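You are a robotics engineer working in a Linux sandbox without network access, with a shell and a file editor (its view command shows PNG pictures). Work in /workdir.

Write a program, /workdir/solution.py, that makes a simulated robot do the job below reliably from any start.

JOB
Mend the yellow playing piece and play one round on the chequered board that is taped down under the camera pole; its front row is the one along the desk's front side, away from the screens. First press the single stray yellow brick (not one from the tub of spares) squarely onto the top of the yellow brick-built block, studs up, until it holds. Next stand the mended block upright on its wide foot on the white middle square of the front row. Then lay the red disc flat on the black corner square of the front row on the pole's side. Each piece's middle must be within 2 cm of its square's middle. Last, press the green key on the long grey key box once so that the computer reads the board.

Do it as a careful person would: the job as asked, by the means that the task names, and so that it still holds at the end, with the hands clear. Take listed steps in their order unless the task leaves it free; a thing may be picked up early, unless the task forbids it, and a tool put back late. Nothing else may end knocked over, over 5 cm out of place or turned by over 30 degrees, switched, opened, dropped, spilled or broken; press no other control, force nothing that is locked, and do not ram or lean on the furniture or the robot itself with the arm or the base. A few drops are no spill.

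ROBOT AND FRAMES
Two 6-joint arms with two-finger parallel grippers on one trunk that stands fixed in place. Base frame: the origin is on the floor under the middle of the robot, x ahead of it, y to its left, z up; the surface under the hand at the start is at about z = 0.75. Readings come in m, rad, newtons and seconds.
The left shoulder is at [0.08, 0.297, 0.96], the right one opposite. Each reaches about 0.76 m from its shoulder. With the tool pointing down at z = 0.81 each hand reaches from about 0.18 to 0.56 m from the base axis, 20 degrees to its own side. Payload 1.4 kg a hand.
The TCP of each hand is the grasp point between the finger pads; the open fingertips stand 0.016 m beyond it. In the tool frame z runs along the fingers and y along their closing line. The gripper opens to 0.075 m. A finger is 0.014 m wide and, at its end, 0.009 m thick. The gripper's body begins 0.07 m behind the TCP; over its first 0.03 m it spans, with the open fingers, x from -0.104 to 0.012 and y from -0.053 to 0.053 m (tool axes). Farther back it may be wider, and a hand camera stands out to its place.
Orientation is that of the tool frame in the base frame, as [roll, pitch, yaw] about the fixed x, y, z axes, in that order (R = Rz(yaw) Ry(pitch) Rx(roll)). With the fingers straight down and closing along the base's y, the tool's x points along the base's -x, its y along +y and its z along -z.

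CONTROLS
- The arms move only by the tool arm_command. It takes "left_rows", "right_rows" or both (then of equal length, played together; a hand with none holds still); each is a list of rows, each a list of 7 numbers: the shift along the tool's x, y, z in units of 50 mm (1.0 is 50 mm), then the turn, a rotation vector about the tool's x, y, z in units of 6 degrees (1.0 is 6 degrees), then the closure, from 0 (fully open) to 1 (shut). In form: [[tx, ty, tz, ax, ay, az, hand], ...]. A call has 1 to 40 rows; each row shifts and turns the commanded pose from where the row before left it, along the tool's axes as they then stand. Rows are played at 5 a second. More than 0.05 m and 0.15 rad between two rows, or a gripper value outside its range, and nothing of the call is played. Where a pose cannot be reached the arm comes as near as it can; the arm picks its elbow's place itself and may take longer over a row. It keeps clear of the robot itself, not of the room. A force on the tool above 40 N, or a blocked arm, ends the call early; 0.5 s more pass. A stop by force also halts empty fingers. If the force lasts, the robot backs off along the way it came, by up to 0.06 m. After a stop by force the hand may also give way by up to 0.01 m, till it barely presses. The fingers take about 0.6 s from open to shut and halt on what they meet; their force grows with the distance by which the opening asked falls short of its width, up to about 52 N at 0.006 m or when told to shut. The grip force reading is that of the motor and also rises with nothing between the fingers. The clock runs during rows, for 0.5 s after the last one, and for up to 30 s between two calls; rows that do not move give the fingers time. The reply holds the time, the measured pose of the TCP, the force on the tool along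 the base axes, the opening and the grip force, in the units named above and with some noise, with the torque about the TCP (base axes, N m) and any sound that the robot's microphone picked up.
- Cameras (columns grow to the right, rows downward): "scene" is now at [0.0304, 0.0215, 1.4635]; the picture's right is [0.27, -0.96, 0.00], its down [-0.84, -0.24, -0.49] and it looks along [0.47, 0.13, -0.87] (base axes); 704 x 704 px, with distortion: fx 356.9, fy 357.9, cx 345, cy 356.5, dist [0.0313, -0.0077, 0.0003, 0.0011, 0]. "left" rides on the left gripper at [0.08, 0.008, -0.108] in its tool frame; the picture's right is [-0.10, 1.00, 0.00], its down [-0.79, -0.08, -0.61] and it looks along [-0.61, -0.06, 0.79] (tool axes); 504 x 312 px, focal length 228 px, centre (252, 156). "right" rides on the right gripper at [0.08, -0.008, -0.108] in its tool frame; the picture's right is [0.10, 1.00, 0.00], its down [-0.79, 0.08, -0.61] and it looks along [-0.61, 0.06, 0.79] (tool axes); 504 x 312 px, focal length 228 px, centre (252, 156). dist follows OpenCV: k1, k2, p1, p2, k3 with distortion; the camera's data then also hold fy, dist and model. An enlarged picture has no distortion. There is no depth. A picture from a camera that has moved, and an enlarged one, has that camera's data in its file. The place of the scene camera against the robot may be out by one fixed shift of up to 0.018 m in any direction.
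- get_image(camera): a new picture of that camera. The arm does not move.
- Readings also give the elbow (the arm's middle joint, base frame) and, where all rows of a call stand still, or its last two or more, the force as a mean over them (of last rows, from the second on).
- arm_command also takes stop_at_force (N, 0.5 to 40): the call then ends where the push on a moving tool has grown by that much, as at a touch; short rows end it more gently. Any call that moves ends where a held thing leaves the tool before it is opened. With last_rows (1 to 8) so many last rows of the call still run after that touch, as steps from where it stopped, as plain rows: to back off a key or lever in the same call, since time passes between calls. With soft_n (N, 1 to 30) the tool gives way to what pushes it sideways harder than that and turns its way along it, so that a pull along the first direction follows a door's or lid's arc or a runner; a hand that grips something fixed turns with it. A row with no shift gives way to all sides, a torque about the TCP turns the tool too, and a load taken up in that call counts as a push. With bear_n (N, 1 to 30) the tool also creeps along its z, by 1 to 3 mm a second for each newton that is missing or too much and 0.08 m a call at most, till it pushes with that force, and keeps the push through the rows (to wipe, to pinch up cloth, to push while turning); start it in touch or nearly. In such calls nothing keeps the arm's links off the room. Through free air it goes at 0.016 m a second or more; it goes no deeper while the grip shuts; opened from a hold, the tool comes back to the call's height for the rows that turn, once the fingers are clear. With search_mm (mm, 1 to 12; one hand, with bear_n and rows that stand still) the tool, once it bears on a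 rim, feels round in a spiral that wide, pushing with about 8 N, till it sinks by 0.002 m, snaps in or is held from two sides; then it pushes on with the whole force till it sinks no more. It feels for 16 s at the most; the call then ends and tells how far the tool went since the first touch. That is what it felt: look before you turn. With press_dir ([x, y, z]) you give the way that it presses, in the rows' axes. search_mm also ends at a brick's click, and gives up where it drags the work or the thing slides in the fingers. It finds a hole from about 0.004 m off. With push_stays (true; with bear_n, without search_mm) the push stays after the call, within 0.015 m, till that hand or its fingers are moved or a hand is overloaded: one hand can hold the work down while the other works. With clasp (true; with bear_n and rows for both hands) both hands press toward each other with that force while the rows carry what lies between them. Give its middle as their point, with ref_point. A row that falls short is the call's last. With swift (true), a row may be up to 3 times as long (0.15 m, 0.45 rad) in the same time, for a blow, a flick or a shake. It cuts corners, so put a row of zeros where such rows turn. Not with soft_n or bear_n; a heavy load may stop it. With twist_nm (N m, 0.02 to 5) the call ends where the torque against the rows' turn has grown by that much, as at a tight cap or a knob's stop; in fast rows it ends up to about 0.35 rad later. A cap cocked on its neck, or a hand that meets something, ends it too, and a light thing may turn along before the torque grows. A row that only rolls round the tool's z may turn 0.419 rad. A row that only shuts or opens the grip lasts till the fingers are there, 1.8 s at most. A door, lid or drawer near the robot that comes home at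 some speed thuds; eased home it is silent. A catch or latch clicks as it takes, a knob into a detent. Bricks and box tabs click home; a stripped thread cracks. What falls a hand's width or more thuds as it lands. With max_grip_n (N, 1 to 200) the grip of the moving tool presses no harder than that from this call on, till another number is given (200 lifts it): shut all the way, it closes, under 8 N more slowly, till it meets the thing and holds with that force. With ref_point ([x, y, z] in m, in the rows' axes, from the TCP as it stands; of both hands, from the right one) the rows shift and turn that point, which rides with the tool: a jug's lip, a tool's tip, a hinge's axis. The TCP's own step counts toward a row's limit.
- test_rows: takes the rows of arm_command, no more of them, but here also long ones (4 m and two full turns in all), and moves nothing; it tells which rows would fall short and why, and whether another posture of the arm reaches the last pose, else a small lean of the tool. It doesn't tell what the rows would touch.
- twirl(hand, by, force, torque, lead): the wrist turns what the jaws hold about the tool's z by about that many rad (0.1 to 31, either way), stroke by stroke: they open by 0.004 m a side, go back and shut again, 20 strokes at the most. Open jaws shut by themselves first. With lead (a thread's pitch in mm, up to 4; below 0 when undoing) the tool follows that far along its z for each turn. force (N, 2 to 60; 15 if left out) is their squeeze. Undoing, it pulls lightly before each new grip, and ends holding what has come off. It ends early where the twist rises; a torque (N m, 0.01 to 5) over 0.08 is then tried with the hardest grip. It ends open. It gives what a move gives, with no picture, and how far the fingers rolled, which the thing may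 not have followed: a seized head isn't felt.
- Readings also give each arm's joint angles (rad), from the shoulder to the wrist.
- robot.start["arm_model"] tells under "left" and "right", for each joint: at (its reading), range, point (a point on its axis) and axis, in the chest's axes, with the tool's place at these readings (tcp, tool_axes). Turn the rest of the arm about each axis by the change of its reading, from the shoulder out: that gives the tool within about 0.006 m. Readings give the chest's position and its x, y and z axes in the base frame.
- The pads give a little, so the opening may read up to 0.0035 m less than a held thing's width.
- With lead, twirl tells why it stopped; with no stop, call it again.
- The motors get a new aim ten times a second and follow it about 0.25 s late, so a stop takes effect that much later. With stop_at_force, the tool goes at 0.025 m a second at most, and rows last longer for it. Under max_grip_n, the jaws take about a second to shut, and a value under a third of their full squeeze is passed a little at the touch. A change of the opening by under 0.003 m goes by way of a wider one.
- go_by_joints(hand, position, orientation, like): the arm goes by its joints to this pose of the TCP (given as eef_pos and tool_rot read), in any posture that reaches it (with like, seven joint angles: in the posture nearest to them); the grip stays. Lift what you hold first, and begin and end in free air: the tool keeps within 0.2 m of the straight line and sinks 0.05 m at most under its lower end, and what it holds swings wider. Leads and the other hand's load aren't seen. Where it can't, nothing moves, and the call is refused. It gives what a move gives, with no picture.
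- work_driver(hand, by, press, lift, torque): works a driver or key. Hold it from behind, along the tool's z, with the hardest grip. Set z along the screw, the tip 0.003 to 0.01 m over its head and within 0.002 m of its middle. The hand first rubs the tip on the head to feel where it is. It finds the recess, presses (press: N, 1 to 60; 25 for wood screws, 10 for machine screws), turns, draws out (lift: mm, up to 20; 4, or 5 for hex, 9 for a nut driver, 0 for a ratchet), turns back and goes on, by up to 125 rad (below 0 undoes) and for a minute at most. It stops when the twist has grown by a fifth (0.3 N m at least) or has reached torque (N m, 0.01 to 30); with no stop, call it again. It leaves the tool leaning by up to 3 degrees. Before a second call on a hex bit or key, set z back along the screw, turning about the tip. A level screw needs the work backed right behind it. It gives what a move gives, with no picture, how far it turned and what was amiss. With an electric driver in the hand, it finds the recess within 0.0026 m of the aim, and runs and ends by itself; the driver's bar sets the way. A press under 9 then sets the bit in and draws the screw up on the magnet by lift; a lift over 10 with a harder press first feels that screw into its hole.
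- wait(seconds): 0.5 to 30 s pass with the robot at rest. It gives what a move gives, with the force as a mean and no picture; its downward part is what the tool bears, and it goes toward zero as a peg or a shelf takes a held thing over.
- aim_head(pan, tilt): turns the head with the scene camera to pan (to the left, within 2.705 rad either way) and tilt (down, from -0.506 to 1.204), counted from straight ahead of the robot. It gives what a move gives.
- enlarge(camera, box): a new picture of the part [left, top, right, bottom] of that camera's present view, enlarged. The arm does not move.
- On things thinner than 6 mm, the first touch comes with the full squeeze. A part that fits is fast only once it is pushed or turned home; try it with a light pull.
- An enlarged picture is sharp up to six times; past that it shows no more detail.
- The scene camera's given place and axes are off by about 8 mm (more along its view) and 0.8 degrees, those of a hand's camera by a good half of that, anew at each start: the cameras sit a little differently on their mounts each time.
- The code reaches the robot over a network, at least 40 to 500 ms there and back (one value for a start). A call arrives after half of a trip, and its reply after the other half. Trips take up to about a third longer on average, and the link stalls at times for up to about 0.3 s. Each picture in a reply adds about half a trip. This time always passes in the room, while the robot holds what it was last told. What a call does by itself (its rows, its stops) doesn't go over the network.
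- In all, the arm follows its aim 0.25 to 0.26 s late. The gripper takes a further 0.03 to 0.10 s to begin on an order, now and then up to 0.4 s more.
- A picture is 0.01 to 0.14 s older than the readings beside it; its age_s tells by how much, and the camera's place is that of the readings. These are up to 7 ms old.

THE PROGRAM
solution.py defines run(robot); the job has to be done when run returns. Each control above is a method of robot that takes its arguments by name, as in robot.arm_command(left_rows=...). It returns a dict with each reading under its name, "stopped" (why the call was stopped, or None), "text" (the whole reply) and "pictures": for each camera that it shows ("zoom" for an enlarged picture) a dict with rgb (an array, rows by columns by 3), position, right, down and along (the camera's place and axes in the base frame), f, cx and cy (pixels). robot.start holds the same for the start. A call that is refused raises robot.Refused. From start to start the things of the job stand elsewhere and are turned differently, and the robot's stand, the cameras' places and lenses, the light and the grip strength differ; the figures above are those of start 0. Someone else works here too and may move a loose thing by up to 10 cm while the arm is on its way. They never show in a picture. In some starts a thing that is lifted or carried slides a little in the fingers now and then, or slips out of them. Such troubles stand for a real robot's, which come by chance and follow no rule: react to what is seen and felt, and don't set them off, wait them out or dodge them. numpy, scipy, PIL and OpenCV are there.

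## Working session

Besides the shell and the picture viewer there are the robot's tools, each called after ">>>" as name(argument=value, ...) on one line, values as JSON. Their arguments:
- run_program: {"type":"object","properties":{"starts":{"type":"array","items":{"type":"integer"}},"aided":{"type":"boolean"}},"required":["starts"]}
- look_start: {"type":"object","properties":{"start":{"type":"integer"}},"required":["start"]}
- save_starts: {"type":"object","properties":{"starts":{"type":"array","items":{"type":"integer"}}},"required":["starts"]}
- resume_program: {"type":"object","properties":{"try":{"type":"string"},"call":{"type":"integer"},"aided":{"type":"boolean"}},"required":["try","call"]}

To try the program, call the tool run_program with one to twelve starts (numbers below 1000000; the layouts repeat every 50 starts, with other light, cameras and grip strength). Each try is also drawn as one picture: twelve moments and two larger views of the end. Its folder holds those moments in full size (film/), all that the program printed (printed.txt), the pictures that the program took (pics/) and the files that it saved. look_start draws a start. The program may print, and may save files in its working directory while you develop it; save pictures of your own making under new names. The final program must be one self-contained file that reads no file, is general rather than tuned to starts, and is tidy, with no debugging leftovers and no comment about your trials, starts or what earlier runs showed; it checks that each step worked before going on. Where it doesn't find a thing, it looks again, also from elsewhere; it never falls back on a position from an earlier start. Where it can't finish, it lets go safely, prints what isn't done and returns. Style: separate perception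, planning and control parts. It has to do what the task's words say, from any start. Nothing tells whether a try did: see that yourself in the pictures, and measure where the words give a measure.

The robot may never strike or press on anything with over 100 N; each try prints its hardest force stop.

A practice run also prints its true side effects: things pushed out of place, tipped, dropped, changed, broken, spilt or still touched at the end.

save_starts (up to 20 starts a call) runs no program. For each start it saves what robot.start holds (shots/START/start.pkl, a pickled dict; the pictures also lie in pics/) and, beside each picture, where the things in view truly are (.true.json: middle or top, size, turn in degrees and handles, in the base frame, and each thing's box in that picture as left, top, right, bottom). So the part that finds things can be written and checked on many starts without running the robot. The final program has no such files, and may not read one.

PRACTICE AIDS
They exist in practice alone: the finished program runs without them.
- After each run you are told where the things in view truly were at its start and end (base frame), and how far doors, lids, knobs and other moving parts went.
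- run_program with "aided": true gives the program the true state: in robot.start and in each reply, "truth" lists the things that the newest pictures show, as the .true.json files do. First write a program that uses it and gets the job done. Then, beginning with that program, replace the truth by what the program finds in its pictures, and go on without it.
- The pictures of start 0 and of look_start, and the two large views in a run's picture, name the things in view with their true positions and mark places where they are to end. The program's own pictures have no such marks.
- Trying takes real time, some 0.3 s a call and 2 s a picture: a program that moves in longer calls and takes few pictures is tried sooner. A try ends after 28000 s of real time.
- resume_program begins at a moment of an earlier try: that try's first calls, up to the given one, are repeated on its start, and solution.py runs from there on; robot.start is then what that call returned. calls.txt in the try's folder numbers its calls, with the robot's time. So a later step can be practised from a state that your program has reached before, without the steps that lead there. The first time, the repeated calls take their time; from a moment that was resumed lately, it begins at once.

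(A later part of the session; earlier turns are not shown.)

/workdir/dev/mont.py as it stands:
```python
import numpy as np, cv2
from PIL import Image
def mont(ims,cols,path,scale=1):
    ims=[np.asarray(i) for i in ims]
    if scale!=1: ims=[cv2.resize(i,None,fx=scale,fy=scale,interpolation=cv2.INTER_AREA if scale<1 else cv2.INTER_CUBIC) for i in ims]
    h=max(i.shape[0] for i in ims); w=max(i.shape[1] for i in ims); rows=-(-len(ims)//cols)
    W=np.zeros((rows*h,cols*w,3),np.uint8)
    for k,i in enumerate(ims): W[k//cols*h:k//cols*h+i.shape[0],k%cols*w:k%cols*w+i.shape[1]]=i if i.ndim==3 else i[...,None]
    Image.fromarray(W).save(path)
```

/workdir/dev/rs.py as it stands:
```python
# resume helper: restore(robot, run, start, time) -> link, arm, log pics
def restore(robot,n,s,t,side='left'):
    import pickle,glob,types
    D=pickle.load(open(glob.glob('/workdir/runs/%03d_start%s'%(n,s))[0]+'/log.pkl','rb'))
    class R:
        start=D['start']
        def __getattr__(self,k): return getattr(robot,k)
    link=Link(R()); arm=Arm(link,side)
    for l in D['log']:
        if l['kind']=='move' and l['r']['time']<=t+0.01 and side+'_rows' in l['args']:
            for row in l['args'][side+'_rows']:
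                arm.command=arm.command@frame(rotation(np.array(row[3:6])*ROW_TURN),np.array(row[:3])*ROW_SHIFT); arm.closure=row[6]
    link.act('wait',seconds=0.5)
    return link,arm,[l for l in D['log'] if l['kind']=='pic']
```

```bash
cd /workdir; cat src/a_geom.py src/e_chain.py
```

```text
"""Mend the yellow block, set it and the red disc on the taped board, press the green key.

The file has four parts: geometry, perception, planning and control. Poses are 4 x 4
matrices in the base frame, lengths are in metres and angles in radians.
"""
import copy
import functools
import itertools
from collections import defaultdict, namedtuple

import cv2
import numpy as np
from scipy.ndimage import gaussian_filter1d
from scipy.optimize import minimize
from scipy.spatial.transform import Rotation

# ======================================================================================
# Geometry
# ======================================================================================

MM = 0.001
DEG = np.pi / 180
X, Y, Z = np.eye(3)
CORNERS = np.array(list(itertools.product((-1, 1), repeat=3)))


def rotation(vector):
    """The matrix of a rotation vector."""
    return cv2.Rodrigues(np.asarray(vector, float))[0]


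def rotvec(matrix):
    """The rotation vector of a matrix."""
    return Rotation.from_matrix(matrix).as_rotvec()


def frame(axes=np.eye(3), origin=(0, 0, 0)):
    pose = np.eye(4)
    pose[:3, :3], pose[:3, 3] = axes, origin
    return pose


def turn(vector):
    return frame(rotation(vector))


def shift(vector):
    return frame(origin=vector)


def inverse(pose):
    return np.linalg.inv(pose)


def apply(pose, points):
    """Points of a pose's frame in its parent frame; with a stack of poses, once for each."""
    origin = pose[:3, 3] if pose.ndim == 2 else pose[..., None, :3, 3]
    return np.asarray(points) @ np.swapaxes(pose[..., :3, :3], -1, -2) + origin


def turned_about(pose, vector, point):
    """The pose after a rotation about a point, both given in the pose's parent frame."""
    return shift(point) @ turn(vector) @ shift(-np.asarray(point)) @ pose


def difference(goal, pose):
    """Shift and rotation vector, along the base axes, that take a pose to a goal."""
    return np.r_[goal[:3, 3] - pose[:3, 3], rotvec(goal[:3, :3] @ pose[:3, :3].T)]


def displaced(pose, step):
    """The pose after a step as `difference` gives it."""
    return frame(rotation(step[3:]) @ pose[:3, :3], pose[:3, 3] + step[:3])


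def dot(a, b):
    return (a * b).sum(-1)


def unit(vector):
    return vector / (np.linalg.norm(vector, axis=-1, keepdims=True) + 1e-12)


def heading(vector):
    return np.arctan2(vector[1], vector[0])


def level_distance(a, b):
    return float(np.hypot(a[0] - b[0], a[1] - b[1]))


def circle(count):
    angles = np.linspace(0, 2 * np.pi, count, endpoint=False)
    return np.c_[np.cos(angles), np.sin(angles), np.zeros(count)]


def steps_within(limit, step):
    """Evenly spaced values from -limit to limit, zero among them."""
    count = int(round(limit / step))
    return np.linspace(-limit, limit, 2 * count + 1) if count else [0]


# ======================================================================================
# Planning
# ======================================================================================

MOVING_JOINTS = [0, 1, 3, 4, 5, 6]
JOINT_STIFFNESS = np.array([80, 80, 80, 10, 10, 10])      # N m / rad
FINGERS_DOWN = turn(Y * np.pi)


def tool_pose(position, yaw, lean=0.0):
    """Fingers down with the hand camera behind; a lean points the fingers forward."""
    return shift(position) @ turn(Z * yaw) @ turn(-Y * lean) @ FINGERS_DOWN


class Chain:
    """The kinematics of one arm: a turret, three parallel joints and two at the wrist."""

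    def __init__(self, start, side):
        model = start["arm_model"][side]
        chest = frame(np.array(start["chest axes"]).T, start["chest position"])
        self.rest = np.array(model["at"])[MOVING_JOINTS]
        self.low, self.high = np.array(model["range"])[MOVING_JOINTS].T
        self.points = apply(chest, np.array(model["point"])[MOVING_JOINTS])
        self.axes = unit(np.array(model["axis"])[MOVING_JOINTS] @ chest[:3, :3].T)
        self.tool = chest @ frame(np.array(model["tool_axes"]).T, model["tcp"])
        self.tool[:3, :3] = Rotation.from_matrix(self.tool[:3, :3]).as_matrix()
        self.turret, shoulder, elbow, forearm_end, hand_joint, roll_joint = self.points
        wrist = hand_joint + self.axes[4] * dot(roll_joint - hand_joint, self.axes[4])
        self.wrist_in_tool = apply(inverse(self.tool), wrist)
        outward, mirror = np.cross(self.axes[1], Z), -np.sign(self.axes[0, 2])
        self.senses = np.array([mirror, 1, 1, 1, mirror, mirror])
        flat = lambda vector: dot(vector, outward) + 1j * dot(vector, Z)
        self.shoulder = flat(shoulder - self.turret)
        self.wrist_link = flat(wrist - forearm_end) / flat(mirror * self.axes[4])
        self.hinge_length = np.linalg.norm(hand_joint - wrist)
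        self.upper_arm, self.forearm = abs(flat(elbow - shoulder)), abs(flat(forearm_end - elbow))
        self.zero = self.rest - self.senses * self._link_angles(self.tool)

    def forward(self, angles):
        """The tool's pose and the Jacobian."""
        axes, origin = np.eye(3), np.zeros(3)
        places, directions = np.zeros((2, 6, 3))
        for i, (point, axis) in enumerate(zip(self.points, self.axes)):
            places[i], directions[i] = axes @ point + origin, axes @ axis
            axes = axes @ rotation(axis * (angles[i] - self.rest[i]))
            origin = places[i] - axes @ point
        pose = frame(axes, origin) @ self.tool
        return pose, np.r_[np.cross(directions, pose[:3, 3] - places).T, directions.T]

    def _wrist(self, poses):
        """The wrist's place from the turret, the axis of the parallel joints and that of the wrist's hinge."""
        wrist = poses[..., :3, :3] @ self.wrist_in_tool + poses[..., :3, 3] - self.turret
        across = unit(np.cross(Z, wrist))
        return wrist, across, unit(np.cross(poses[..., :3, 2], across))

    def housings(self, poses):
        """The middles of the two motor housings at the wrist, for each tool pose."""
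        wrist, across, hinge = self._wrist(poses)
        offsets = hinge * self.hinge_length, np.cross(hinge, across) * abs(self.wrist_link)
        return np.stack([self.turret + wrist + offset for offset in offsets], -2)

    def _link_angles(self, poses):
        wrist, across, hinge = self._wrist(poses)
        outward, back, camera_side = np.cross(across, Z), -poses[..., :3, 2], poses[..., :3, 0]
        flat = lambda vector: dot(vector, outward) + 1j * dot(vector, Z)
        reach = flat(wrist) - self.wrist_link * flat(hinge) - self.shoulder
        cosine = (abs(reach) ** 2 - self.upper_arm ** 2 - self.forearm ** 2) / (2 * self.upper_arm * self.forearm)
        bend = np.arccos(np.clip(cosine, -1, 1))
        upper = np.angle(reach) + np.angle(self.upper_arm + self.forearm * np.exp(1j * bend))
        return np.stack([-np.arctan2(outward[..., 1], outward[..., 0]), -upper, bend,
                         upper - bend - np.angle(flat(hinge)), -np.arcsin(np.clip(dot(back, across), -1, 1)),
                         np.arctan2(dot(camera_side, np.cross(hinge, back)), -dot(camera_side, hinge))], -1)

    def solve(self, poses):
        """Joint angles for any number of tool poses; out of reach, the elbow is straight."""
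        return self.senses * self._link_angles(poses) + self.zero

    def slack(self, poses):
        """How far, in radians, the most cramped joint stays from its limit or from a straight elbow."""
        angles = self.solve(poses)
        room = np.minimum(angles - self.low, self.high - angles)
        room[..., 2] = np.minimum(room[..., 2], (angles[..., 2] - self.zero[2] - 0.2) / 2)
        return room.min(-1)
```

```bash
cd /workdir; cat dev/ld.py; cat dev/rp.py; cat src/c_fit.py
```

```text
import sys,pickle,glob,time; sys.path.insert(0,'/workdir/dev')
exec(''.join(open(f).read() for f in sorted(glob.glob('/workdir/src/*.py'))))
from mont import mont; from lay import layout
np.set_printoptions(precision=1,suppress=True,linewidth=220)
def desc(T): return np.r_[T[:3,3]*1e3,np.degrees([-T[1,2],T[0,2],heading(T[:3,0])])]
def mmdeg(d): return np.r_[d[:3]*1e3,np.degrees(d[3:])]
def start(i): return pickle.load(open(f'/workdir/shots/{i}/start.pkl','rb'))
def runlog(n,s='*'): return pickle.load(open(sorted(glob.glob('/workdir/runs/%03d_start%s'%(n,s)))[0]+'/log.pkl','rb'))
def mkview(l):
    v=View.__new__(View); v.__dict__.update(l['view'])
    if v.rgb.ndim<3: v.rgb=cv2.imdecode(v.rgb,1); v.open=np.unpackbits(v.open)[:v.size.prod()].reshape(v.size[::-1]).astype(np.float32)
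    if not hasattr(v,'open'): v.open=np.ones(v.size[::-1],np.float32)
    return v
def pics(D): return [l for l in D['log'] if l['kind']=='pic']
def over(v,S,T,s=1.0,im=None):
    im=cv2.resize(v.rgb,None,fx=s,fy=s,interpolation=cv2.INTER_CUBIC) if im is None else im
    for u in v.project(apply(T,S.visible_edges(T,v.origin)[0])): cv2.circle(im,tuple(np.round(((u+.5)*s-.5)*16).astype(int)),8,(255,0,255),-1,cv2.LINE_AA,4)
    return im
# rp.py run:start:pic ... : replay the logged fit_piece calls, draw the outcome to m1.png
exec(open('/workdir/dev/ld.py').read())
ims=[]
for spec in sys.argv[1:]:
    n,s,k=spec.split(':'); l=pics(runlog(int(n),s))[int(k)]; v=mkview(l)
    for what,name,a,kw in l['calls']:
        if what!='fit_piece': continue
        piece=globals()[name]; S=[]; _s=EdgeFitter.search
        def search(self,*a,**k): r=_s(self,*a,**k); S.append((r,OutlineFitter(self.view,piece.colour,r[1][:3,3]).score(piece,r[1]))); return r
        EdgeFitter.search=search; T,e=fit_piece(v,piece,*a,**kw); EdgeFitter.search=_s
        print(spec,name,'guess',desc(a[0][len(a[0])//2]),None if T is None else desc(T))
        for (sc,T),o in S: print('   %.2f o%.2f'%(sc,o),desc(T)); ims.append(over(v,piece,T)[...,::-1].copy() if 0 else over(v,piece,T))
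        ims.append(np.repeat(colour_mask(v.rgb,piece.colour)[...,None]*255,3,2))
mont(ims,3,'/workdir/dev/m1.png',0.8)


# ======================================================================================
# Perception: fitting shapes to pictures
# ======================================================================================

PIECE_MERIT, HELD_MERIT, BOARD_MERIT, KEY_MERIT = 0.45, 0.5, 0.5, 0.62      # a true fit scores more than this


class View:
    """A picture with the pose of its camera and the solids that are known to block its sight."""

    def __init__(self, picture, pose, hidden=()):
        self.rgb, self.pose = picture["rgb"], pose
        self.origin = self.pose[:3, 3]
        self.focal = np.array([picture["f"], picture.get("fy") or picture["f"]])
        self.centre = np.array([picture["cx"], picture["cy"]]) - 0.5
        self.size = np.array(self.rgb.shape[1::-1])
        if picture.get("dist") is not None:
            matrix = np.array([[self.focal[0], 0, self.centre[0]], [0, self.focal[1], self.centre[1]], [0, 0, 1]])
            self.rgb = cv2.undistort(self.rgb, matrix, np.array(picture["dist"], float))
        self.open = np.ones(self.rgb.shape[:2], np.float32)
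        self.hide(hidden)

    def hide(self, solids):
        self.open = self.open * (1 - cv2.dilate(self.outline(solids), np.ones((7, 7), np.uint8)))

    @staticmethod
    def stated_pose(picture):
        axes = np.array([picture["right"], picture["down"], picture["along"]]).T
        return frame(Rotation.from_matrix(axes).as_matrix(), picture["position"])

    def around(self, point, radius):
        """The part of the view within a radius of a point."""
        part, middle, half = copy.copy(self), self.project(point), radius * self.scale_at(point)
        low = np.clip(middle - half, 0, self.size - 32).astype(int)
        high = np.clip(middle + half, low + 32, self.size).astype(int)
        part.rgb, part.open = (image[low[1]:high[1], low[0]:high[0]] for image in (self.rgb, self.open))
        part.centre, part.size = self.centre - low, high - low
        return part

    def local(self, points):
        return (np.asarray(points) - self.origin) @ self.pose[:3, :3]

    def project(self, points):
        local = self.local(points)
        return local[..., :2] / np.maximum(local[..., 2:], 1e-3) * self.focal + self.centre

    def rays(self, pixels):
        flat = (np.asarray(pixels, float) - self.centre) / self.focal
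        return unit(np.concatenate([flat, np.ones_like(flat[..., :1])], -1) @ self.pose[:3, :3].T)

    def on_level(self, pixels, height):
        """Where the pixels' rays meet a level plane."""
        rays = self.rays(pixels)
        return self.origin + rays * (height - self.origin[2]) / np.minimum(rays[..., 2:], -1e-3)

    def values_at(self, image, points):
        return sample(image, self.project(points))

    def scale_at(self, point):
        """Pixels to the metre at a point."""
        return self.focal[0] / self.local(point)[2]

    def slid(self, shape, pose, pixels):
        """A shape's pose after it has slid over the picture by so many pixels."""
        return shift(self.pose[:3, :2] @ pixels / self.scale_at(apply(pose, shape.middle))) @ pose

    def outline(self, solids, scale=1.0):
        """The mask of convex solids, each given by its corners."""
        mask = np.zeros((int(self.size[1] * scale), int(self.size[0] * scale)), np.uint8)
        for corners in solids:
            pixels = np.clip((self.project(corners) + 0.5) * scale - 0.5, -2e4, 2e4)
            cv2.fillConvexPoly(mask, cv2.convexHull(np.round(pixels * 16).astype(np.int32)), 1, shift=4)
        return mask

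    def edge_normals(self, points, tangents):
        """The pixels of points on edges, and the edges' normals in the picture."""
        pixels = self.project(points)
        along = self.project(points + tangents * 1e-4) - pixels
        return pixels, unit(np.stack([along[..., 1], -along[..., 0]], -1))


def sample(image, pixels):
    """Values of an image between its pixels; zero outside."""
    flat = np.ascontiguousarray(pixels, np.float32).reshape(-1, pixels.shape[-2], 2)
    values = cv2.remap(image, flat, None, cv2.INTER_LINEAR, borderValue=0)
    return values.reshape(pixels.shape[:-1] + image.shape[2:])


class EdgeFitter:
    """Finds the pose at which a shape's edges lie on the edges of one view, tilting it only if allowed."""

    BINS = 8

    def __init__(self, view, may_tilt=True):
        self.view = view
        self.damping = np.diag([1e4] * 3 + [30 if may_tilt else 1e12] * 2 + [30])
        rgb = view.rgb.astype(np.float32)
        light = rgb[..., :2].mean(2)
        norm = 32 * (cv2.GaussianBlur(light, (0, 0), 5) + 15)
        self.tensor = np.zeros(light.shape + (2,), np.float32)
        for channel in (light, light - rgb[..., 2]):
            smooth = cv2.GaussianBlur(channel, (0, 0), 0.8)
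            gx, gy = cv2.Scharr(smooth, cv2.CV_32F, 1, 0) / norm, cv2.Scharr(smooth, cv2.CV_32F, 0, 1) / norm
            self.tensor += np.dstack([gx * gx - gy * gy, 2 * gx * gy])

    @staticmethod
    def _across(tensor, normals):
        nx, ny = normals[..., 0], normals[..., 1]
        return np.sqrt(np.clip(tensor[..., 0] * (nx * nx - ny * ny) + tensor[..., 1] * 2 * nx * ny, 0, None))

    def _profiles(self, pixels, normals, offsets):
        """Edge strength along each point's normal."""
        spots = pixels[:, None] + normals[:, None] * offsets[:, None]
        return self._across(sample(self.tensor, spots), normals[:, None])

    def _edges(self, shape, pose):
        points, tangents = shape.visible_edges(pose, self.view.origin)
        clear = self.view.values_at(self.view.open, apply(pose, points)) > 0.9
        return points[clear], tangents[clear]

    def _in_picture(self, pose, points, tangents):
        return self.view.edge_normals(apply(pose, points), tangents @ pose[:3, :3].T)

    def score(self, shape, pose):
        """From 0 to 1: how well the picture shows the edges of the shape at this pose."""
        points, tangents = self._edges(shape, pose)
        if len(points) < 40:
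            return 0.0
        strength = self._profiles(*self._in_picture(pose, points, tangents), np.array([-0.7, 0, 0.7])).max(1)
        return float((strength / (strength + 0.03)).mean())

    def refine(self, shape, pose, widths=(3, 2, 1.5, 1.5, 1.2, 1.2)):
        """Draws the shape's edges onto the nearest edges of the picture."""
        for width in widths:
            points, tangents = self._edges(shape, pose)
            if len(points) < 40:
                break
            pixels, normals = self._in_picture(pose, points, tangents)
            offsets = np.arange(-2.5 * width - 2, 2.5 * width + 2.01, 0.25)
            strength = gaussian_filter1d(self._profiles(pixels, normals, offsets), 3.5, axis=1)
            peaks = (strength >= np.roll(strength, 1, 1)) & (strength > np.roll(strength, -1, 1))
            peaks[:, [0, -1]] = False
            merit = peaks * strength / (strength + 0.04) * np.exp(-0.5 * (offsets / (1.5 * width)) ** 2)
            targets = pixels + normals * offsets[merit.argmax(1), None]
            for _ in range(4):
                placed = apply(pose, points)
                local = self.view.local(placed)
                miss = ((self.view.project(placed) - targets) * normals).sum(1)
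                slope = np.c_[normals, -(normals * local[:, :2]).sum(1) / local[:, 2]] / local[:, 2:]
                slope = slope @ self.view.pose[:3, :3].T * self.view.focal[0]
                jacobian = np.c_[slope, np.cross(placed - pose[:3, 3], slope)]
                weighted = jacobian.T * merit.max(1) / (1 + (miss / (0.6 * width)) ** 2)
                pose = displaced(pose, -np.linalg.solve(weighted @ jacobian + self.damping, weighted @ miss))
        return pose

    def _response_maps(self):
        """Half-size maps of edge strength, one for each edge direction."""
        maps = []
        for normal in circle(2 * self.BINS)[:self.BINS].astype(np.float32):
            strength = self._across(self.tensor, normal)
            strength = cv2.GaussianBlur(cv2.dilate(strength / (strength + 0.05), np.ones((3, 3))), (0, 0), 1.2)
            strength = strength[::2, ::2]
            maps.append((strength - 0.7 * cv2.GaussianBlur(strength, (0, 0), 3.5)) * self.view.open[::2, ::2])
        return np.array(maps)

    def search(self, shape, guesses, radius, tries=4):
        """Slides each guess over the picture by up to `radius`; returns the best score and pose."""
        scale = self.view.scale_at(apply(guesses[0], shape.middle))
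        reach = int(np.clip(radius * scale / 2, 2, 24))
        maps = np.pad(self._response_maps, [(0, 0), (2 * reach,) * 2, (2 * reach,) * 2])
        windows = np.lib.stride_tricks.sliding_window_view(maps, (2 * reach + 1,) * 2, (1, 2))
        found, seen_at = [], None
        for pose in guesses:
            if seen_at is None or np.trace(seen_at[:3, :3].T @ pose[:3, :3]) < 1 + 2 * np.cos(12 * DEG):
                seen_at = pose
                points, tangents = (a[::2] for a in shape.visible_edges(pose, self.view.origin))
            pixels, normals = self._in_picture(pose, points, tangents)
            bins = np.round(heading(normals.T) / np.pi * self.BINS).astype(int) % self.BINS
            cells = np.clip(np.round(pixels / 2).astype(int) + reach, 0, np.array(windows.shape[2:0:-1]) - 1)
            response = windows[bins, cells[:, 1], cells[:, 0]].mean(0)
            row, column = np.unravel_index(response.argmax(), response.shape)
            found.append((response.max(), pose, 2 * (np.array([column, row]) - reach)))
        results = []
        for _, pose, slide in sorted(found, key=lambda item: -item[0])[:tries]:
            pose = self.refine(shape, self.view.slid(shape, pose, slide))
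            results.append((self.score(shape, pose), pose))
        return max(results, key=lambda item: item[0])


def poses_around(shape, pose, eye, tilt, yaw, depth):
    """Guesses around a pose, within so much tilt, yaw and distance from the eye."""
    middle = apply(pose, shape.middle)
    sight = unit(middle - eye)
    across = unit(np.cross(Z, sight))
    return [shift(sight * d) @ turned_about(pose, a * across + b * np.cross(across, Z) + c * Z, middle)
            for c in steps_within(yaw, 3 * DEG) for a in steps_within(tilt, 3 * DEG)
            for b in steps_within(tilt, 4 * DEG) for d in steps_within(depth, 4 * MM)]


def colour_mask(rgb, colour):
    red, green, blue = np.moveaxis(cv2.GaussianBlur(rgb.astype(np.float32), (0, 0), 0.7), 2, 0)
    if colour == "yellow":
        mask = (green - blue > 0.45 * green + 5) & (green > 0.55 * red) & (green < 1.1 * red)
    elif colour == "red":
        mask = (red - np.maximum(green, blue) > 0.22 * red + 6) & (abs(green - blue) < 0.45 * (red - green))
    else:
        mask = (green - red > 0.3 * green + 5) & (green - blue > 0.2 * green + 3)
    return mask.astype(np.uint8)


def colour_spots(view, colour, level):
    """The places on a level where patches of a colour lie that are about as large as a piece."""
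    mask = cv2.morphologyEx(colour_mask(view.rgb, colour) * (view.open > 0), cv2.MORPH_CLOSE, np.ones((3, 3)))
    _, _, stats, centres = cv2.connectedComponentsWithStats(mask)
    spots = view.on_level(centres[1:], level)
    sizes = [np.sqrt(area) / view.scale_at(spot) for area, spot in zip(stats[1:, cv2.CC_STAT_AREA], spots)]
    return [spot for spot, size in zip(spots, sizes) if 8 * MM < size < 70 * MM]


class OutlineFitter:
    """Compares a piece's outline with the patches of its colour in one view."""

    RESOLUTION = 1.2 / MM

    def __init__(self, view, colour, spot):
        self.view, self.scale = view, self.RESOLUTION / view.scale_at(spot)
        size = tuple((view.size * self.scale).astype(int))
        evidence = (colour_mask(view.rgb, colour) - np.float32(0.5)) * view.open
        self.evidence = cv2.resize(evidence, size, interpolation=cv2.INTER_AREA)
        self.open = cv2.resize(view.open, size, interpolation=cv2.INTER_AREA)

    def _template(self, piece, pose):
        """Weights that ask for the colour inside the outline, and for none in a rim around it."""
        inside = self.view.outline(piece.placed(pose), self.scale)
        rim = (cv2.dilate(inside, np.ones((7, 7), np.uint8)) - inside) * self.open
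        inside = inside * self.open
        return inside / max(inside.sum(), 50) - rim / max(rim.sum(), 50)

    def score(self, piece, pose):
        """Up to 1: how well the picture shows the piece's outline at this pose."""
        return float((self._template(piece, pose) * self.evidence).sum())

    def slide(self, piece, pose, radius):
        """Slides a pose over the picture by up to `radius`; returns the best score and pose."""
        reach, template = int(radius * self.RESOLUTION), self._template(piece, pose)
        x, y, width, height = cv2.boundingRect((template != 0).astype(np.uint8))
        if not width:
            return 0.0, pose
        window = np.pad(self.evidence, reach)[y:y + height + 2 * reach, x:x + width + 2 * reach]
        response = cv2.matchTemplate(window, template[y:y + height, x:x + width], cv2.TM_CCORR)
        _, score, _, place = cv2.minMaxLoc(response)
        return score, self.view.slid(piece, pose, (np.array(place) - reach) / self.scale)


def fit_piece(view, piece, guesses, radius, tilt=0.0, depth=0.0):
    """Finds a piece by its outline among the guesses and then by its edges.

    Returns the pose, or None, and the evidence for it, which grows with the length of edge that fits.
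    """
    middle = apply(guesses[0], piece.middle)
    view = view.around(middle, piece.span / 2 + radius + 6 * MM)
    outlines = OutlineFitter(view, piece.colour, middle)
    rough = sorted((outlines.slide(piece, guess, radius) for guess in guesses), key=lambda fit: -fit[0])
    distinct = []
    for score, pose in rough:
        alike = any(np.linalg.norm(difference(pose, other)[3:]) < 25 * DEG for other in distinct)
        if score > max(0.4, rough[0][0] - 0.12) and len(distinct) < 4 and not alike:
            distinct.append(pose)
    edges, fits = EdgeFitter(view, may_tilt=tilt > 0), [(None, 0.0)]
    for pose in distinct:
        yaw = min(6 * DEG, piece.symmetry)
        score, pose = edges.search(piece, poses_around(piece, pose, view.origin, tilt, yaw, depth), 4 * MM, 3)
        outline, length = outlines.score(piece, pose), len(piece.visible_edges(pose, view.origin)[0])
        if score * outline > PIECE_MERIT:
            fits.append((pose, (score - 0.4) * length * outline ** 2))
    return max(fits, key=lambda fit: fit[1])


def board_pattern():
    """Points spread over the board and a little beyond it, and whether each is white."""
    along = np.array([-108, -93, -78, -58, -39, -19, 0, 19, 39, 58, 78, 93, 108]) * MM
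    points = np.array(list(itertools.product(along, along, [0])))
    square = np.round(points[:, :2] / SQUARE)
    black = (abs(square).max(1) <= 1) & (square.sum(1) % 2 == 0)
    return points, ((abs(points[:, :2]) < PAPER).all(1) & ~black).astype(np.float32)


PATTERN_POINTS, PATTERN_WHITE = board_pattern()


def pattern_scores(view, poses):
    """For each pose of the board, the correlation of its pattern with what the picture shows."""
    image = np.dstack([cv2.GaussianBlur(view.rgb.min(2).astype(np.float32), (0, 0), 1) / 255, view.open])
    scores = []
    for part in np.array_split(poses, len(poses) // 4000 + 1):
        grey, weight = np.moveaxis(view.values_at(image, apply(part, PATTERN_POINTS)), -1, 0)
        total = weight.sum(1, keepdims=True) + 1e-6
        grey, white = (values - dot(values, weight)[:, None] / total for values in (grey, PATTERN_WHITE))
        spread = np.sqrt((dot(grey ** 2, weight) + 0.003 * total[:, 0]) * dot(white ** 2, weight)) + 1e-6
        scores.append(dot(grey * white, weight) / spread * np.minimum(total[:, 0] / 50, 1))
    return np.concatenate(scores)


def fit_board(view, pose, spread):
    """The merit and pose of the board, searched within about `spread` of a guess."""
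    scatter = np.random.default_rng(0).normal(size=(6000, 6)) * np.r_[[spread] * 3, [3 * DEG] * 3]
    for share in (1, 0.5, 0.3, 0.15):
        poses = np.repeat(pose[None], len(scatter), 0)
        poses[1:, :3, :3] = Rotation.from_rotvec(scatter[1:, 3:] * share).as_matrix() @ pose[:3, :3]
        poses[1:, :3, 3] += scatter[1:, :3] * share
        best = poses[np.argsort(-pattern_scores(view, poses))[:5]]
        pose = displaced(pose, np.mean([difference(other, pose) for other in best], 0))
    edges = EdgeFitter(view)
    pose = edges.refine(BOARD, pose, widths=(8, 6, 4, 3, 2, 1.5, 1.2))
    return min(edges.score(BOARD, pose), pattern_scores(view, pose[None])[0]), pose


def calibrate_mount(picture, tool, opening):
    """The hand camera's pose in the tool frame, corrected so that the fingers' edges fit."""
    view = View(picture, inverse(tool) @ View.stated_pose(picture))
    points = np.concatenate([np.linspace(a, b, n) for (a, b), n in zip(FINGER_EDGES, FINGER_EDGE_POINTS)])
    tangents = np.repeat(unit(FINGER_EDGES[:, 1] - FINGER_EDGES[:, 0]), FINGER_EDGE_POINTS, 0)
    points, tangents = (np.r_[a, a * [1, -1, 1]] for a in (points + Y * opening / 2, tangents))
    nx, ny = view.edge_normals(points, tangents)[1].T
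    grey = cv2.GaussianBlur(np.log(view.rgb.astype(np.float32).mean(2) + 10), (0, 0), 0.9)
    gradient = np.dstack([cv2.Sobel(grey, cv2.CV_32F, 1, 0), cv2.Sobel(grey, cv2.CV_32F, 0, 1)]) / 8

    def merit(offsets):
        gx, gy = np.moveaxis(sample(gradient, view.project(points - offsets[:, None])), -1, 0)
        strength = np.clip(abs(gx * nx + gy * ny) - abs(gx * ny - gy * nx), 0, None)
        return (strength / (strength + 0.04)).mean(1)

    sideways, forward = np.arange(-12, 12.1, 0.6), np.arange(-22, 22.1, 1.5)
    grid = np.array(list(itertools.product(sideways, sideways, forward))) @ view.pose[:3, :3].T
    best = grid[np.concatenate([merit(part * MM) for part in np.array_split(grid, 16)]).argmax()]
    simplex = best + np.r_[np.zeros((1, 3)), np.eye(3) / 2]
    result = minimize(lambda offset: -merit(offset[None] * MM)[0], best, method="Nelder-Mead",
                      options=dict(initial_simplex=simplex, xatol=0.02, fatol=1e-4))
    return shift(result.x * MM) @ view.pose
```

```bash
cd /workdir; cat src/d_find.py; cat dev/mk.sh; cat dev/logger.py 2>/dev/null || ls dev
```

```text
# ======================================================================================
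# Perception: finding the things
# ======================================================================================

SEARCH_RADIUS = 0.9                            # around the robot's base
BLIND_STRIP = 0.205                            # nearer than this, the robot's foot hides things from the head
LOOSE_GAP = 1.25 * MM                          # under a brick that lies on the studs without being pressed home


def is_taped(view, board):
    """Whether strips of tape stick out beside the paper's corners."""
    ends = np.array([[[*(corner[:2] * (PAPER + offset * MM)), 0] for offset in (np.r_[4, -7], np.r_[-7, 4])]
                     for corner in CORNERS[::2]])
    grey = cv2.GaussianBlur(view.rgb.mean(2).astype(np.float32), (0, 0), 1)
    white = np.median(view.values_at(grey, apply(board, PATTERN_POINTS[PATTERN_WHITE > 0])))
    return (view.values_at(grey, apply(board, ends)).min(1) > 0.45 * white).sum() >= 2


def find_taped_board(camera):
    """The taped board's pose, but for quarter turns, or None."""
    grid = np.arange(-SEARCH_RADIUS, SEARCH_RADIUS, 14 * MM)
    spots = np.array([(x, y, BOARD_LEVEL) for x in grid for y in grid if x > 0.1 and np.hypot(x, y) < SEARCH_RADIUS])
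    poses = np.concatenate([[turn(Z * yaw)] * len(spots) for yaw in np.arange(6) * 15 * DEG])
    poses[:, :3, 3] = np.tile(spots, (6, 1))
    scores = pattern_scores(camera.look(), poses)
    while scores.max() > 0.4:
        guess = poses[scores.argmax()]
        scores[np.linalg.norm(poses[:, :3, 3] - guess[:3, 3], axis=1) < 0.12] = 0
        view = camera.look(guess[:3, 3], 0.32)
        merit, board = fit_board(view, guess, 15 * MM)
        if merit > BOARD_MERIT and is_taped(view, board):
            return board
    return None


def find_green_key(camera):
    """The pose of the row of keys that begins with a green one, or None."""
    fits = [(KEY_MERIT, None)]
    for spot in colour_spots(camera.look(), "green", KEY_BOX_LEVEL + KEY_HEIGHT):
        if np.hypot(*spot[:2]) < SEARCH_RADIUS:
            view = camera.look(spot, 0.2)
            guesses = [shift(spot - Z * KEY_HEIGHT) @ turn(Z * yaw) for yaw in np.arange(0, 360, 3) * DEG]
            fits.append(EdgeFitter(view).search(KEYS, guesses, 6 * MM))
    return max(fits, key=lambda fit: fit[0])[1]


def facing_front(board, keys):
    """The board turned so that its rows run along the desk, like the keys, and row -1 is in front."""
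    back = np.cross(Z, keys[:3, 0])
    back *= np.sign(back @ board[:3, 3])
    return max((board @ turn(Z * quarter * np.pi / 2) for quarter in range(4)), key=lambda pose: pose[:3, 0] @ back)


def find_pole(view, board):
    """The foot of the dark upright pole beside the board, in the board's frame, or None."""
    feet = np.r_[np.arange(-0.2, -0.11, 2 * MM), np.arange(0.11, 0.2, 2 * MM)][:, None] * Y
    axes = apply(board, feet)[:, None] + np.linspace(0.04, 0.36, 60)[:, None] * Z
    across = unit(np.cross(axes - view.origin, Z))
    light = np.log(view.rgb.mean(2).astype(np.float32) + 10)
    left, core_left, core, core_right, right = (view.values_at(light, axes + across * offset * MM)
                                                for offset in (-17, -6, 0, 6, 17))
    ridge = np.clip(np.minimum(left, right) - np.median([core_left, core, core_right], 0), -0.3, 0.5).mean(1)
    return feet[ridge.argmax()] if ridge.max() > 0.2 else None


def is_on_board(spot, board):
    return (abs(apply(inverse(board), spot)[:2]) < PAPER + 20 * MM).all()


def put_on_desk(view, piece, pose, board):
    """The pose turned about the camera and moved along the line of sight until the piece rests on desk or board."""
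    resting = piece.settled(pose, np.zeros(3))
    middle = apply(turned_about(pose, difference(resting, pose)[3:], view.origin), piece.middle)
    level = BOARD_LEVEL if is_on_board(middle, board) else DESK_LEVEL
    height, sight = apply(resting, piece.middle)[2], middle - view.origin
    return piece.resting(resting, middle + sight * (level + height - middle[2]) / sight[2] - Z * height)


def lies_alone(view, spot, board):
    """Whether a spot is on the board or has bare desk around it, not the wall of a tub or a panel."""
    if is_on_board(spot, board):
        return True
    grey = view.rgb.min(2).astype(np.float32)
    black, white = np.percentile(view.values_at(grey, apply(board, PATTERN_POINTS)), [30, 85])
    around = view.values_at(grey, spot + circle(36) * np.arange(8, 76, 2)[:, None, None] * MM)
    return (around.max(0) < black + 0.15 * (white - black)).mean() > 1 / 3


def in_plain_sight(view, spot, board):
    return spot[0] > BLIND_STRIP and np.hypot(*spot[:2]) < SEARCH_RADIUS and lies_alone(view, spot, board)


def in_blind_strip(view, spot, board):
    return spot[0] < BLIND_STRIP + 40 * MM and level_distance(spot, view.origin) < 0.3


def find_pieces(camera, board, wanted):
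    """The poses of the loose pieces, by piece, at the spots in view that are wanted."""
    whole, fits = camera.look(), []
    for colour, pieces in (("yellow", (BRICK, BLOCK, MENDED)), ("red", (DISC,))):
        for spot in colour_spots(whole, colour, DESK_LEVEL + 10 * MM):
            if wanted(whole, spot, board):
                view = camera.look(spot, 0.12)
                for piece in pieces:
                    guesses = piece.resting_poses(spot - Z * 10 * MM)
                    pose, evidence = fit_piece(view, piece, guesses, 30 * MM, camera.tilt_error)
                    if pose is not None and abs(apply(pose, piece.corners)[:, 2].min() - DESK_LEVEL) < 35 * MM:
                        fits.append((evidence, piece, put_on_desk(view, piece, pose, board)))
    found = {}
    for _, piece, pose in sorted(fits, key=lambda fit: -fit[0]):
        middle = apply(pose, piece.middle)
        taken = any(other is piece or {other, piece} == {BLOCK, MENDED} or
                    other.colour == piece.colour and level_distance(middle, apply(place, other.middle)) < 17 * MM
                    for other, place in found.items())
        if not taken:
            found[piece] = pose
    return found


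def sight_piece(camera, piece, expected, hidden=()):
    """A piece's pose as a hand camera sees it within some centimetres of a rough pose, or None."""
    middle = apply(expected, piece.middle)
    spots = colour_spots(camera.look(hidden=hidden), piece.colour, middle[2])
    for spot in sorted(spots, key=lambda spot: level_distance(spot, middle)):
        if level_distance(spot, middle) < 70 * MM:
            view = camera.look(spot, 0.1, hidden)
            guesses = [shift(spot - middle + unit(spot - view.origin) * depth) @ turned_about(expected, Z * yaw, middle)
                       for yaw in steps_within(min(20 * DEG, piece.symmetry), 10 * DEG)
                       for depth in steps_within(32 * MM, 8 * MM)]
            pose, _ = fit_piece(view, piece, guesses, 20 * MM, tilt=4 * DEG, depth=5 * MM)
            if pose is not None:
                return pose
    return None


def shows_tilt(piece, pose, eye):
    """A disc that is seen square on looks the same when it is tilted a little."""
    return piece is not DISC or unit(eye - pose[:3, 3]) @ pose[:3, 2] < np.cos(16 * DEG)


def track_piece(camera, piece, expected, hidden=(), radius=8 * MM):
    """A piece's pose as a hand camera sees it close to where it was last seen, or None."""
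    view = camera.look(apply(expected, piece.middle), piece.span + 8 * MM, hidden)
    tilt = 3 * DEG if shows_tilt(piece, expected, view.origin) else 0
    return fit_piece(view, piece, [expected], radius, tilt, depth=4 * MM)[0]


def squared(piece, hold, axis):
    """A hold as it is when the pads lie flat on the piece."""
    line = hold[:3, :3] @ axis
    return turned_about(hold, np.cross(line, Y * np.sign(line[1])), apply(hold, piece.middle))


def gauge_hold(camera, tool, piece, grasp):
    """How a piece sits in the fingers, as its pose in the tool frame, or None if it is not seen there."""
    is_askew = lambda hold: piece is not DISC and abs(hold[1, :3] @ grasp.axis) < np.cos(7 * DEG)
    holds = [squared(piece, grasp.hold, grasp.axis)] + [grasp.hold] * int(is_askew(grasp.hold))
    near, far = ([tool @ turned_about(hold, Y * angle, Z * 10 * MM) for hold in holds for angle in angles]
                 for angles in (steps_within(6 * DEG, 3 * DEG), steps_within(48 * DEG, 6 * DEG)))
    view = camera.look(apply(tool @ grasp.hold, piece.middle), piece.span + 14 * MM)
    edges = EdgeFitter(view)
    fits = [edges.search(piece, near, 3 * MM)]
    if fits[0][0] < 0.7:
        slid, _ = fit_piece(view, piece, far, 14 * MM, tilt=3 * DEG, depth=4 * MM)
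        fits += [] if slid is None else [(edges.score(piece, slid) - 0.04, slid)]
    for score, pose in sorted(fits, key=lambda fit: -fit[0]):
        hold = inverse(tool) @ pose
        if score > HELD_MERIT and abs(apply(hold, piece.middle)[1]) < 4 * MM:
            return hold if is_askew(hold) and is_askew(grasp.hold) else squared(piece, hold, grasp.axis)
    return None


def gauge_seat(camera, brick, block, seat):
    """The block's pose and how far off its seat the brick is that rests on it, or None.

    Depth is the least sure part of a fit, so it is taken from the fact that the two touch.
    """
    view = camera.look(apply(block, MENDED.middle), MENDED.span + 8 * MM)
    score, brick = EdgeFitter(view).search(BRICK, [brick], 2 * MM)
    view.hide(BRICK.placed(brick))
    block, _ = fit_piece(view, BLOCK, [block], 8 * MM, tilt=3 * DEG, depth=4 * MM)
    if block is None or score < HELD_MERIT:
        return None
    placed, eye = inverse(block @ seat) @ brick, apply(inverse(block @ seat), view.origin)
    depth_error = eye * (placed[2, 3] - LOOSE_GAP) / eye[2]
    return block @ seat @ shift(depth_error) @ inverse(seat), difference(shift(-depth_error) @ placed, np.eye(4))


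def sight_keys(camera, expected):
    """The pose of the row of keys as a hand camera sees it near a rough pose, or None."""
    cap = apply(expected, Z * KEY_HEIGHT)
    for spot in colour_spots(camera.look(), "green", cap[2]):
        if level_distance(spot, cap) < 70 * MM:
            view = camera.look(spot + expected[:3, 0] * KEY_PITCH / 2, 0.12)
            guesses = poses_around(KEYS, shift(spot - cap) @ expected, view.origin, 4 * DEG, 6 * DEG, 24 * MM)
            merit, keys = EdgeFitter(view).search(KEYS, guesses, 5 * MM)
            if merit > KEY_MERIT:
                return keys
    return None
#!/bin/bash
# mk.sh [experiment] : builds solution.py (with the logger)
cd /workdir; cat src/*.py ${1:+dev/rs.py dev/$1} dev/logx.py > solution.py; python3 -c "import ast;ast.parse(open('solution.py').read())"
__pycache__
an1.py
an2.py
an3.py
e1.py
e2.py
exp.py
fing.py
fing2.py
fing3.py
finger.pkl
fit.py
fit2.py
kin.py
lay.py
ld.py
lib.py
logx.py
m1.png
m2.png
mk.sh
mont.py
pl.py
reg.py
rp.py
rs.py
seat.py
seat.sh
sub.py
summ.py
t1.py
t10.py
t11.py
t12.py
t13.py
t14.py
t15.py
t16.py
t2.py
t3.py
t4.py
t5.py
t6.py
t7.py
t8.py
t9.py
tr.sh
v.py
w.py
x0.py
x1.py
x2.py
x20.py
x3.py
x4.py
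x5.py
x6.py
```

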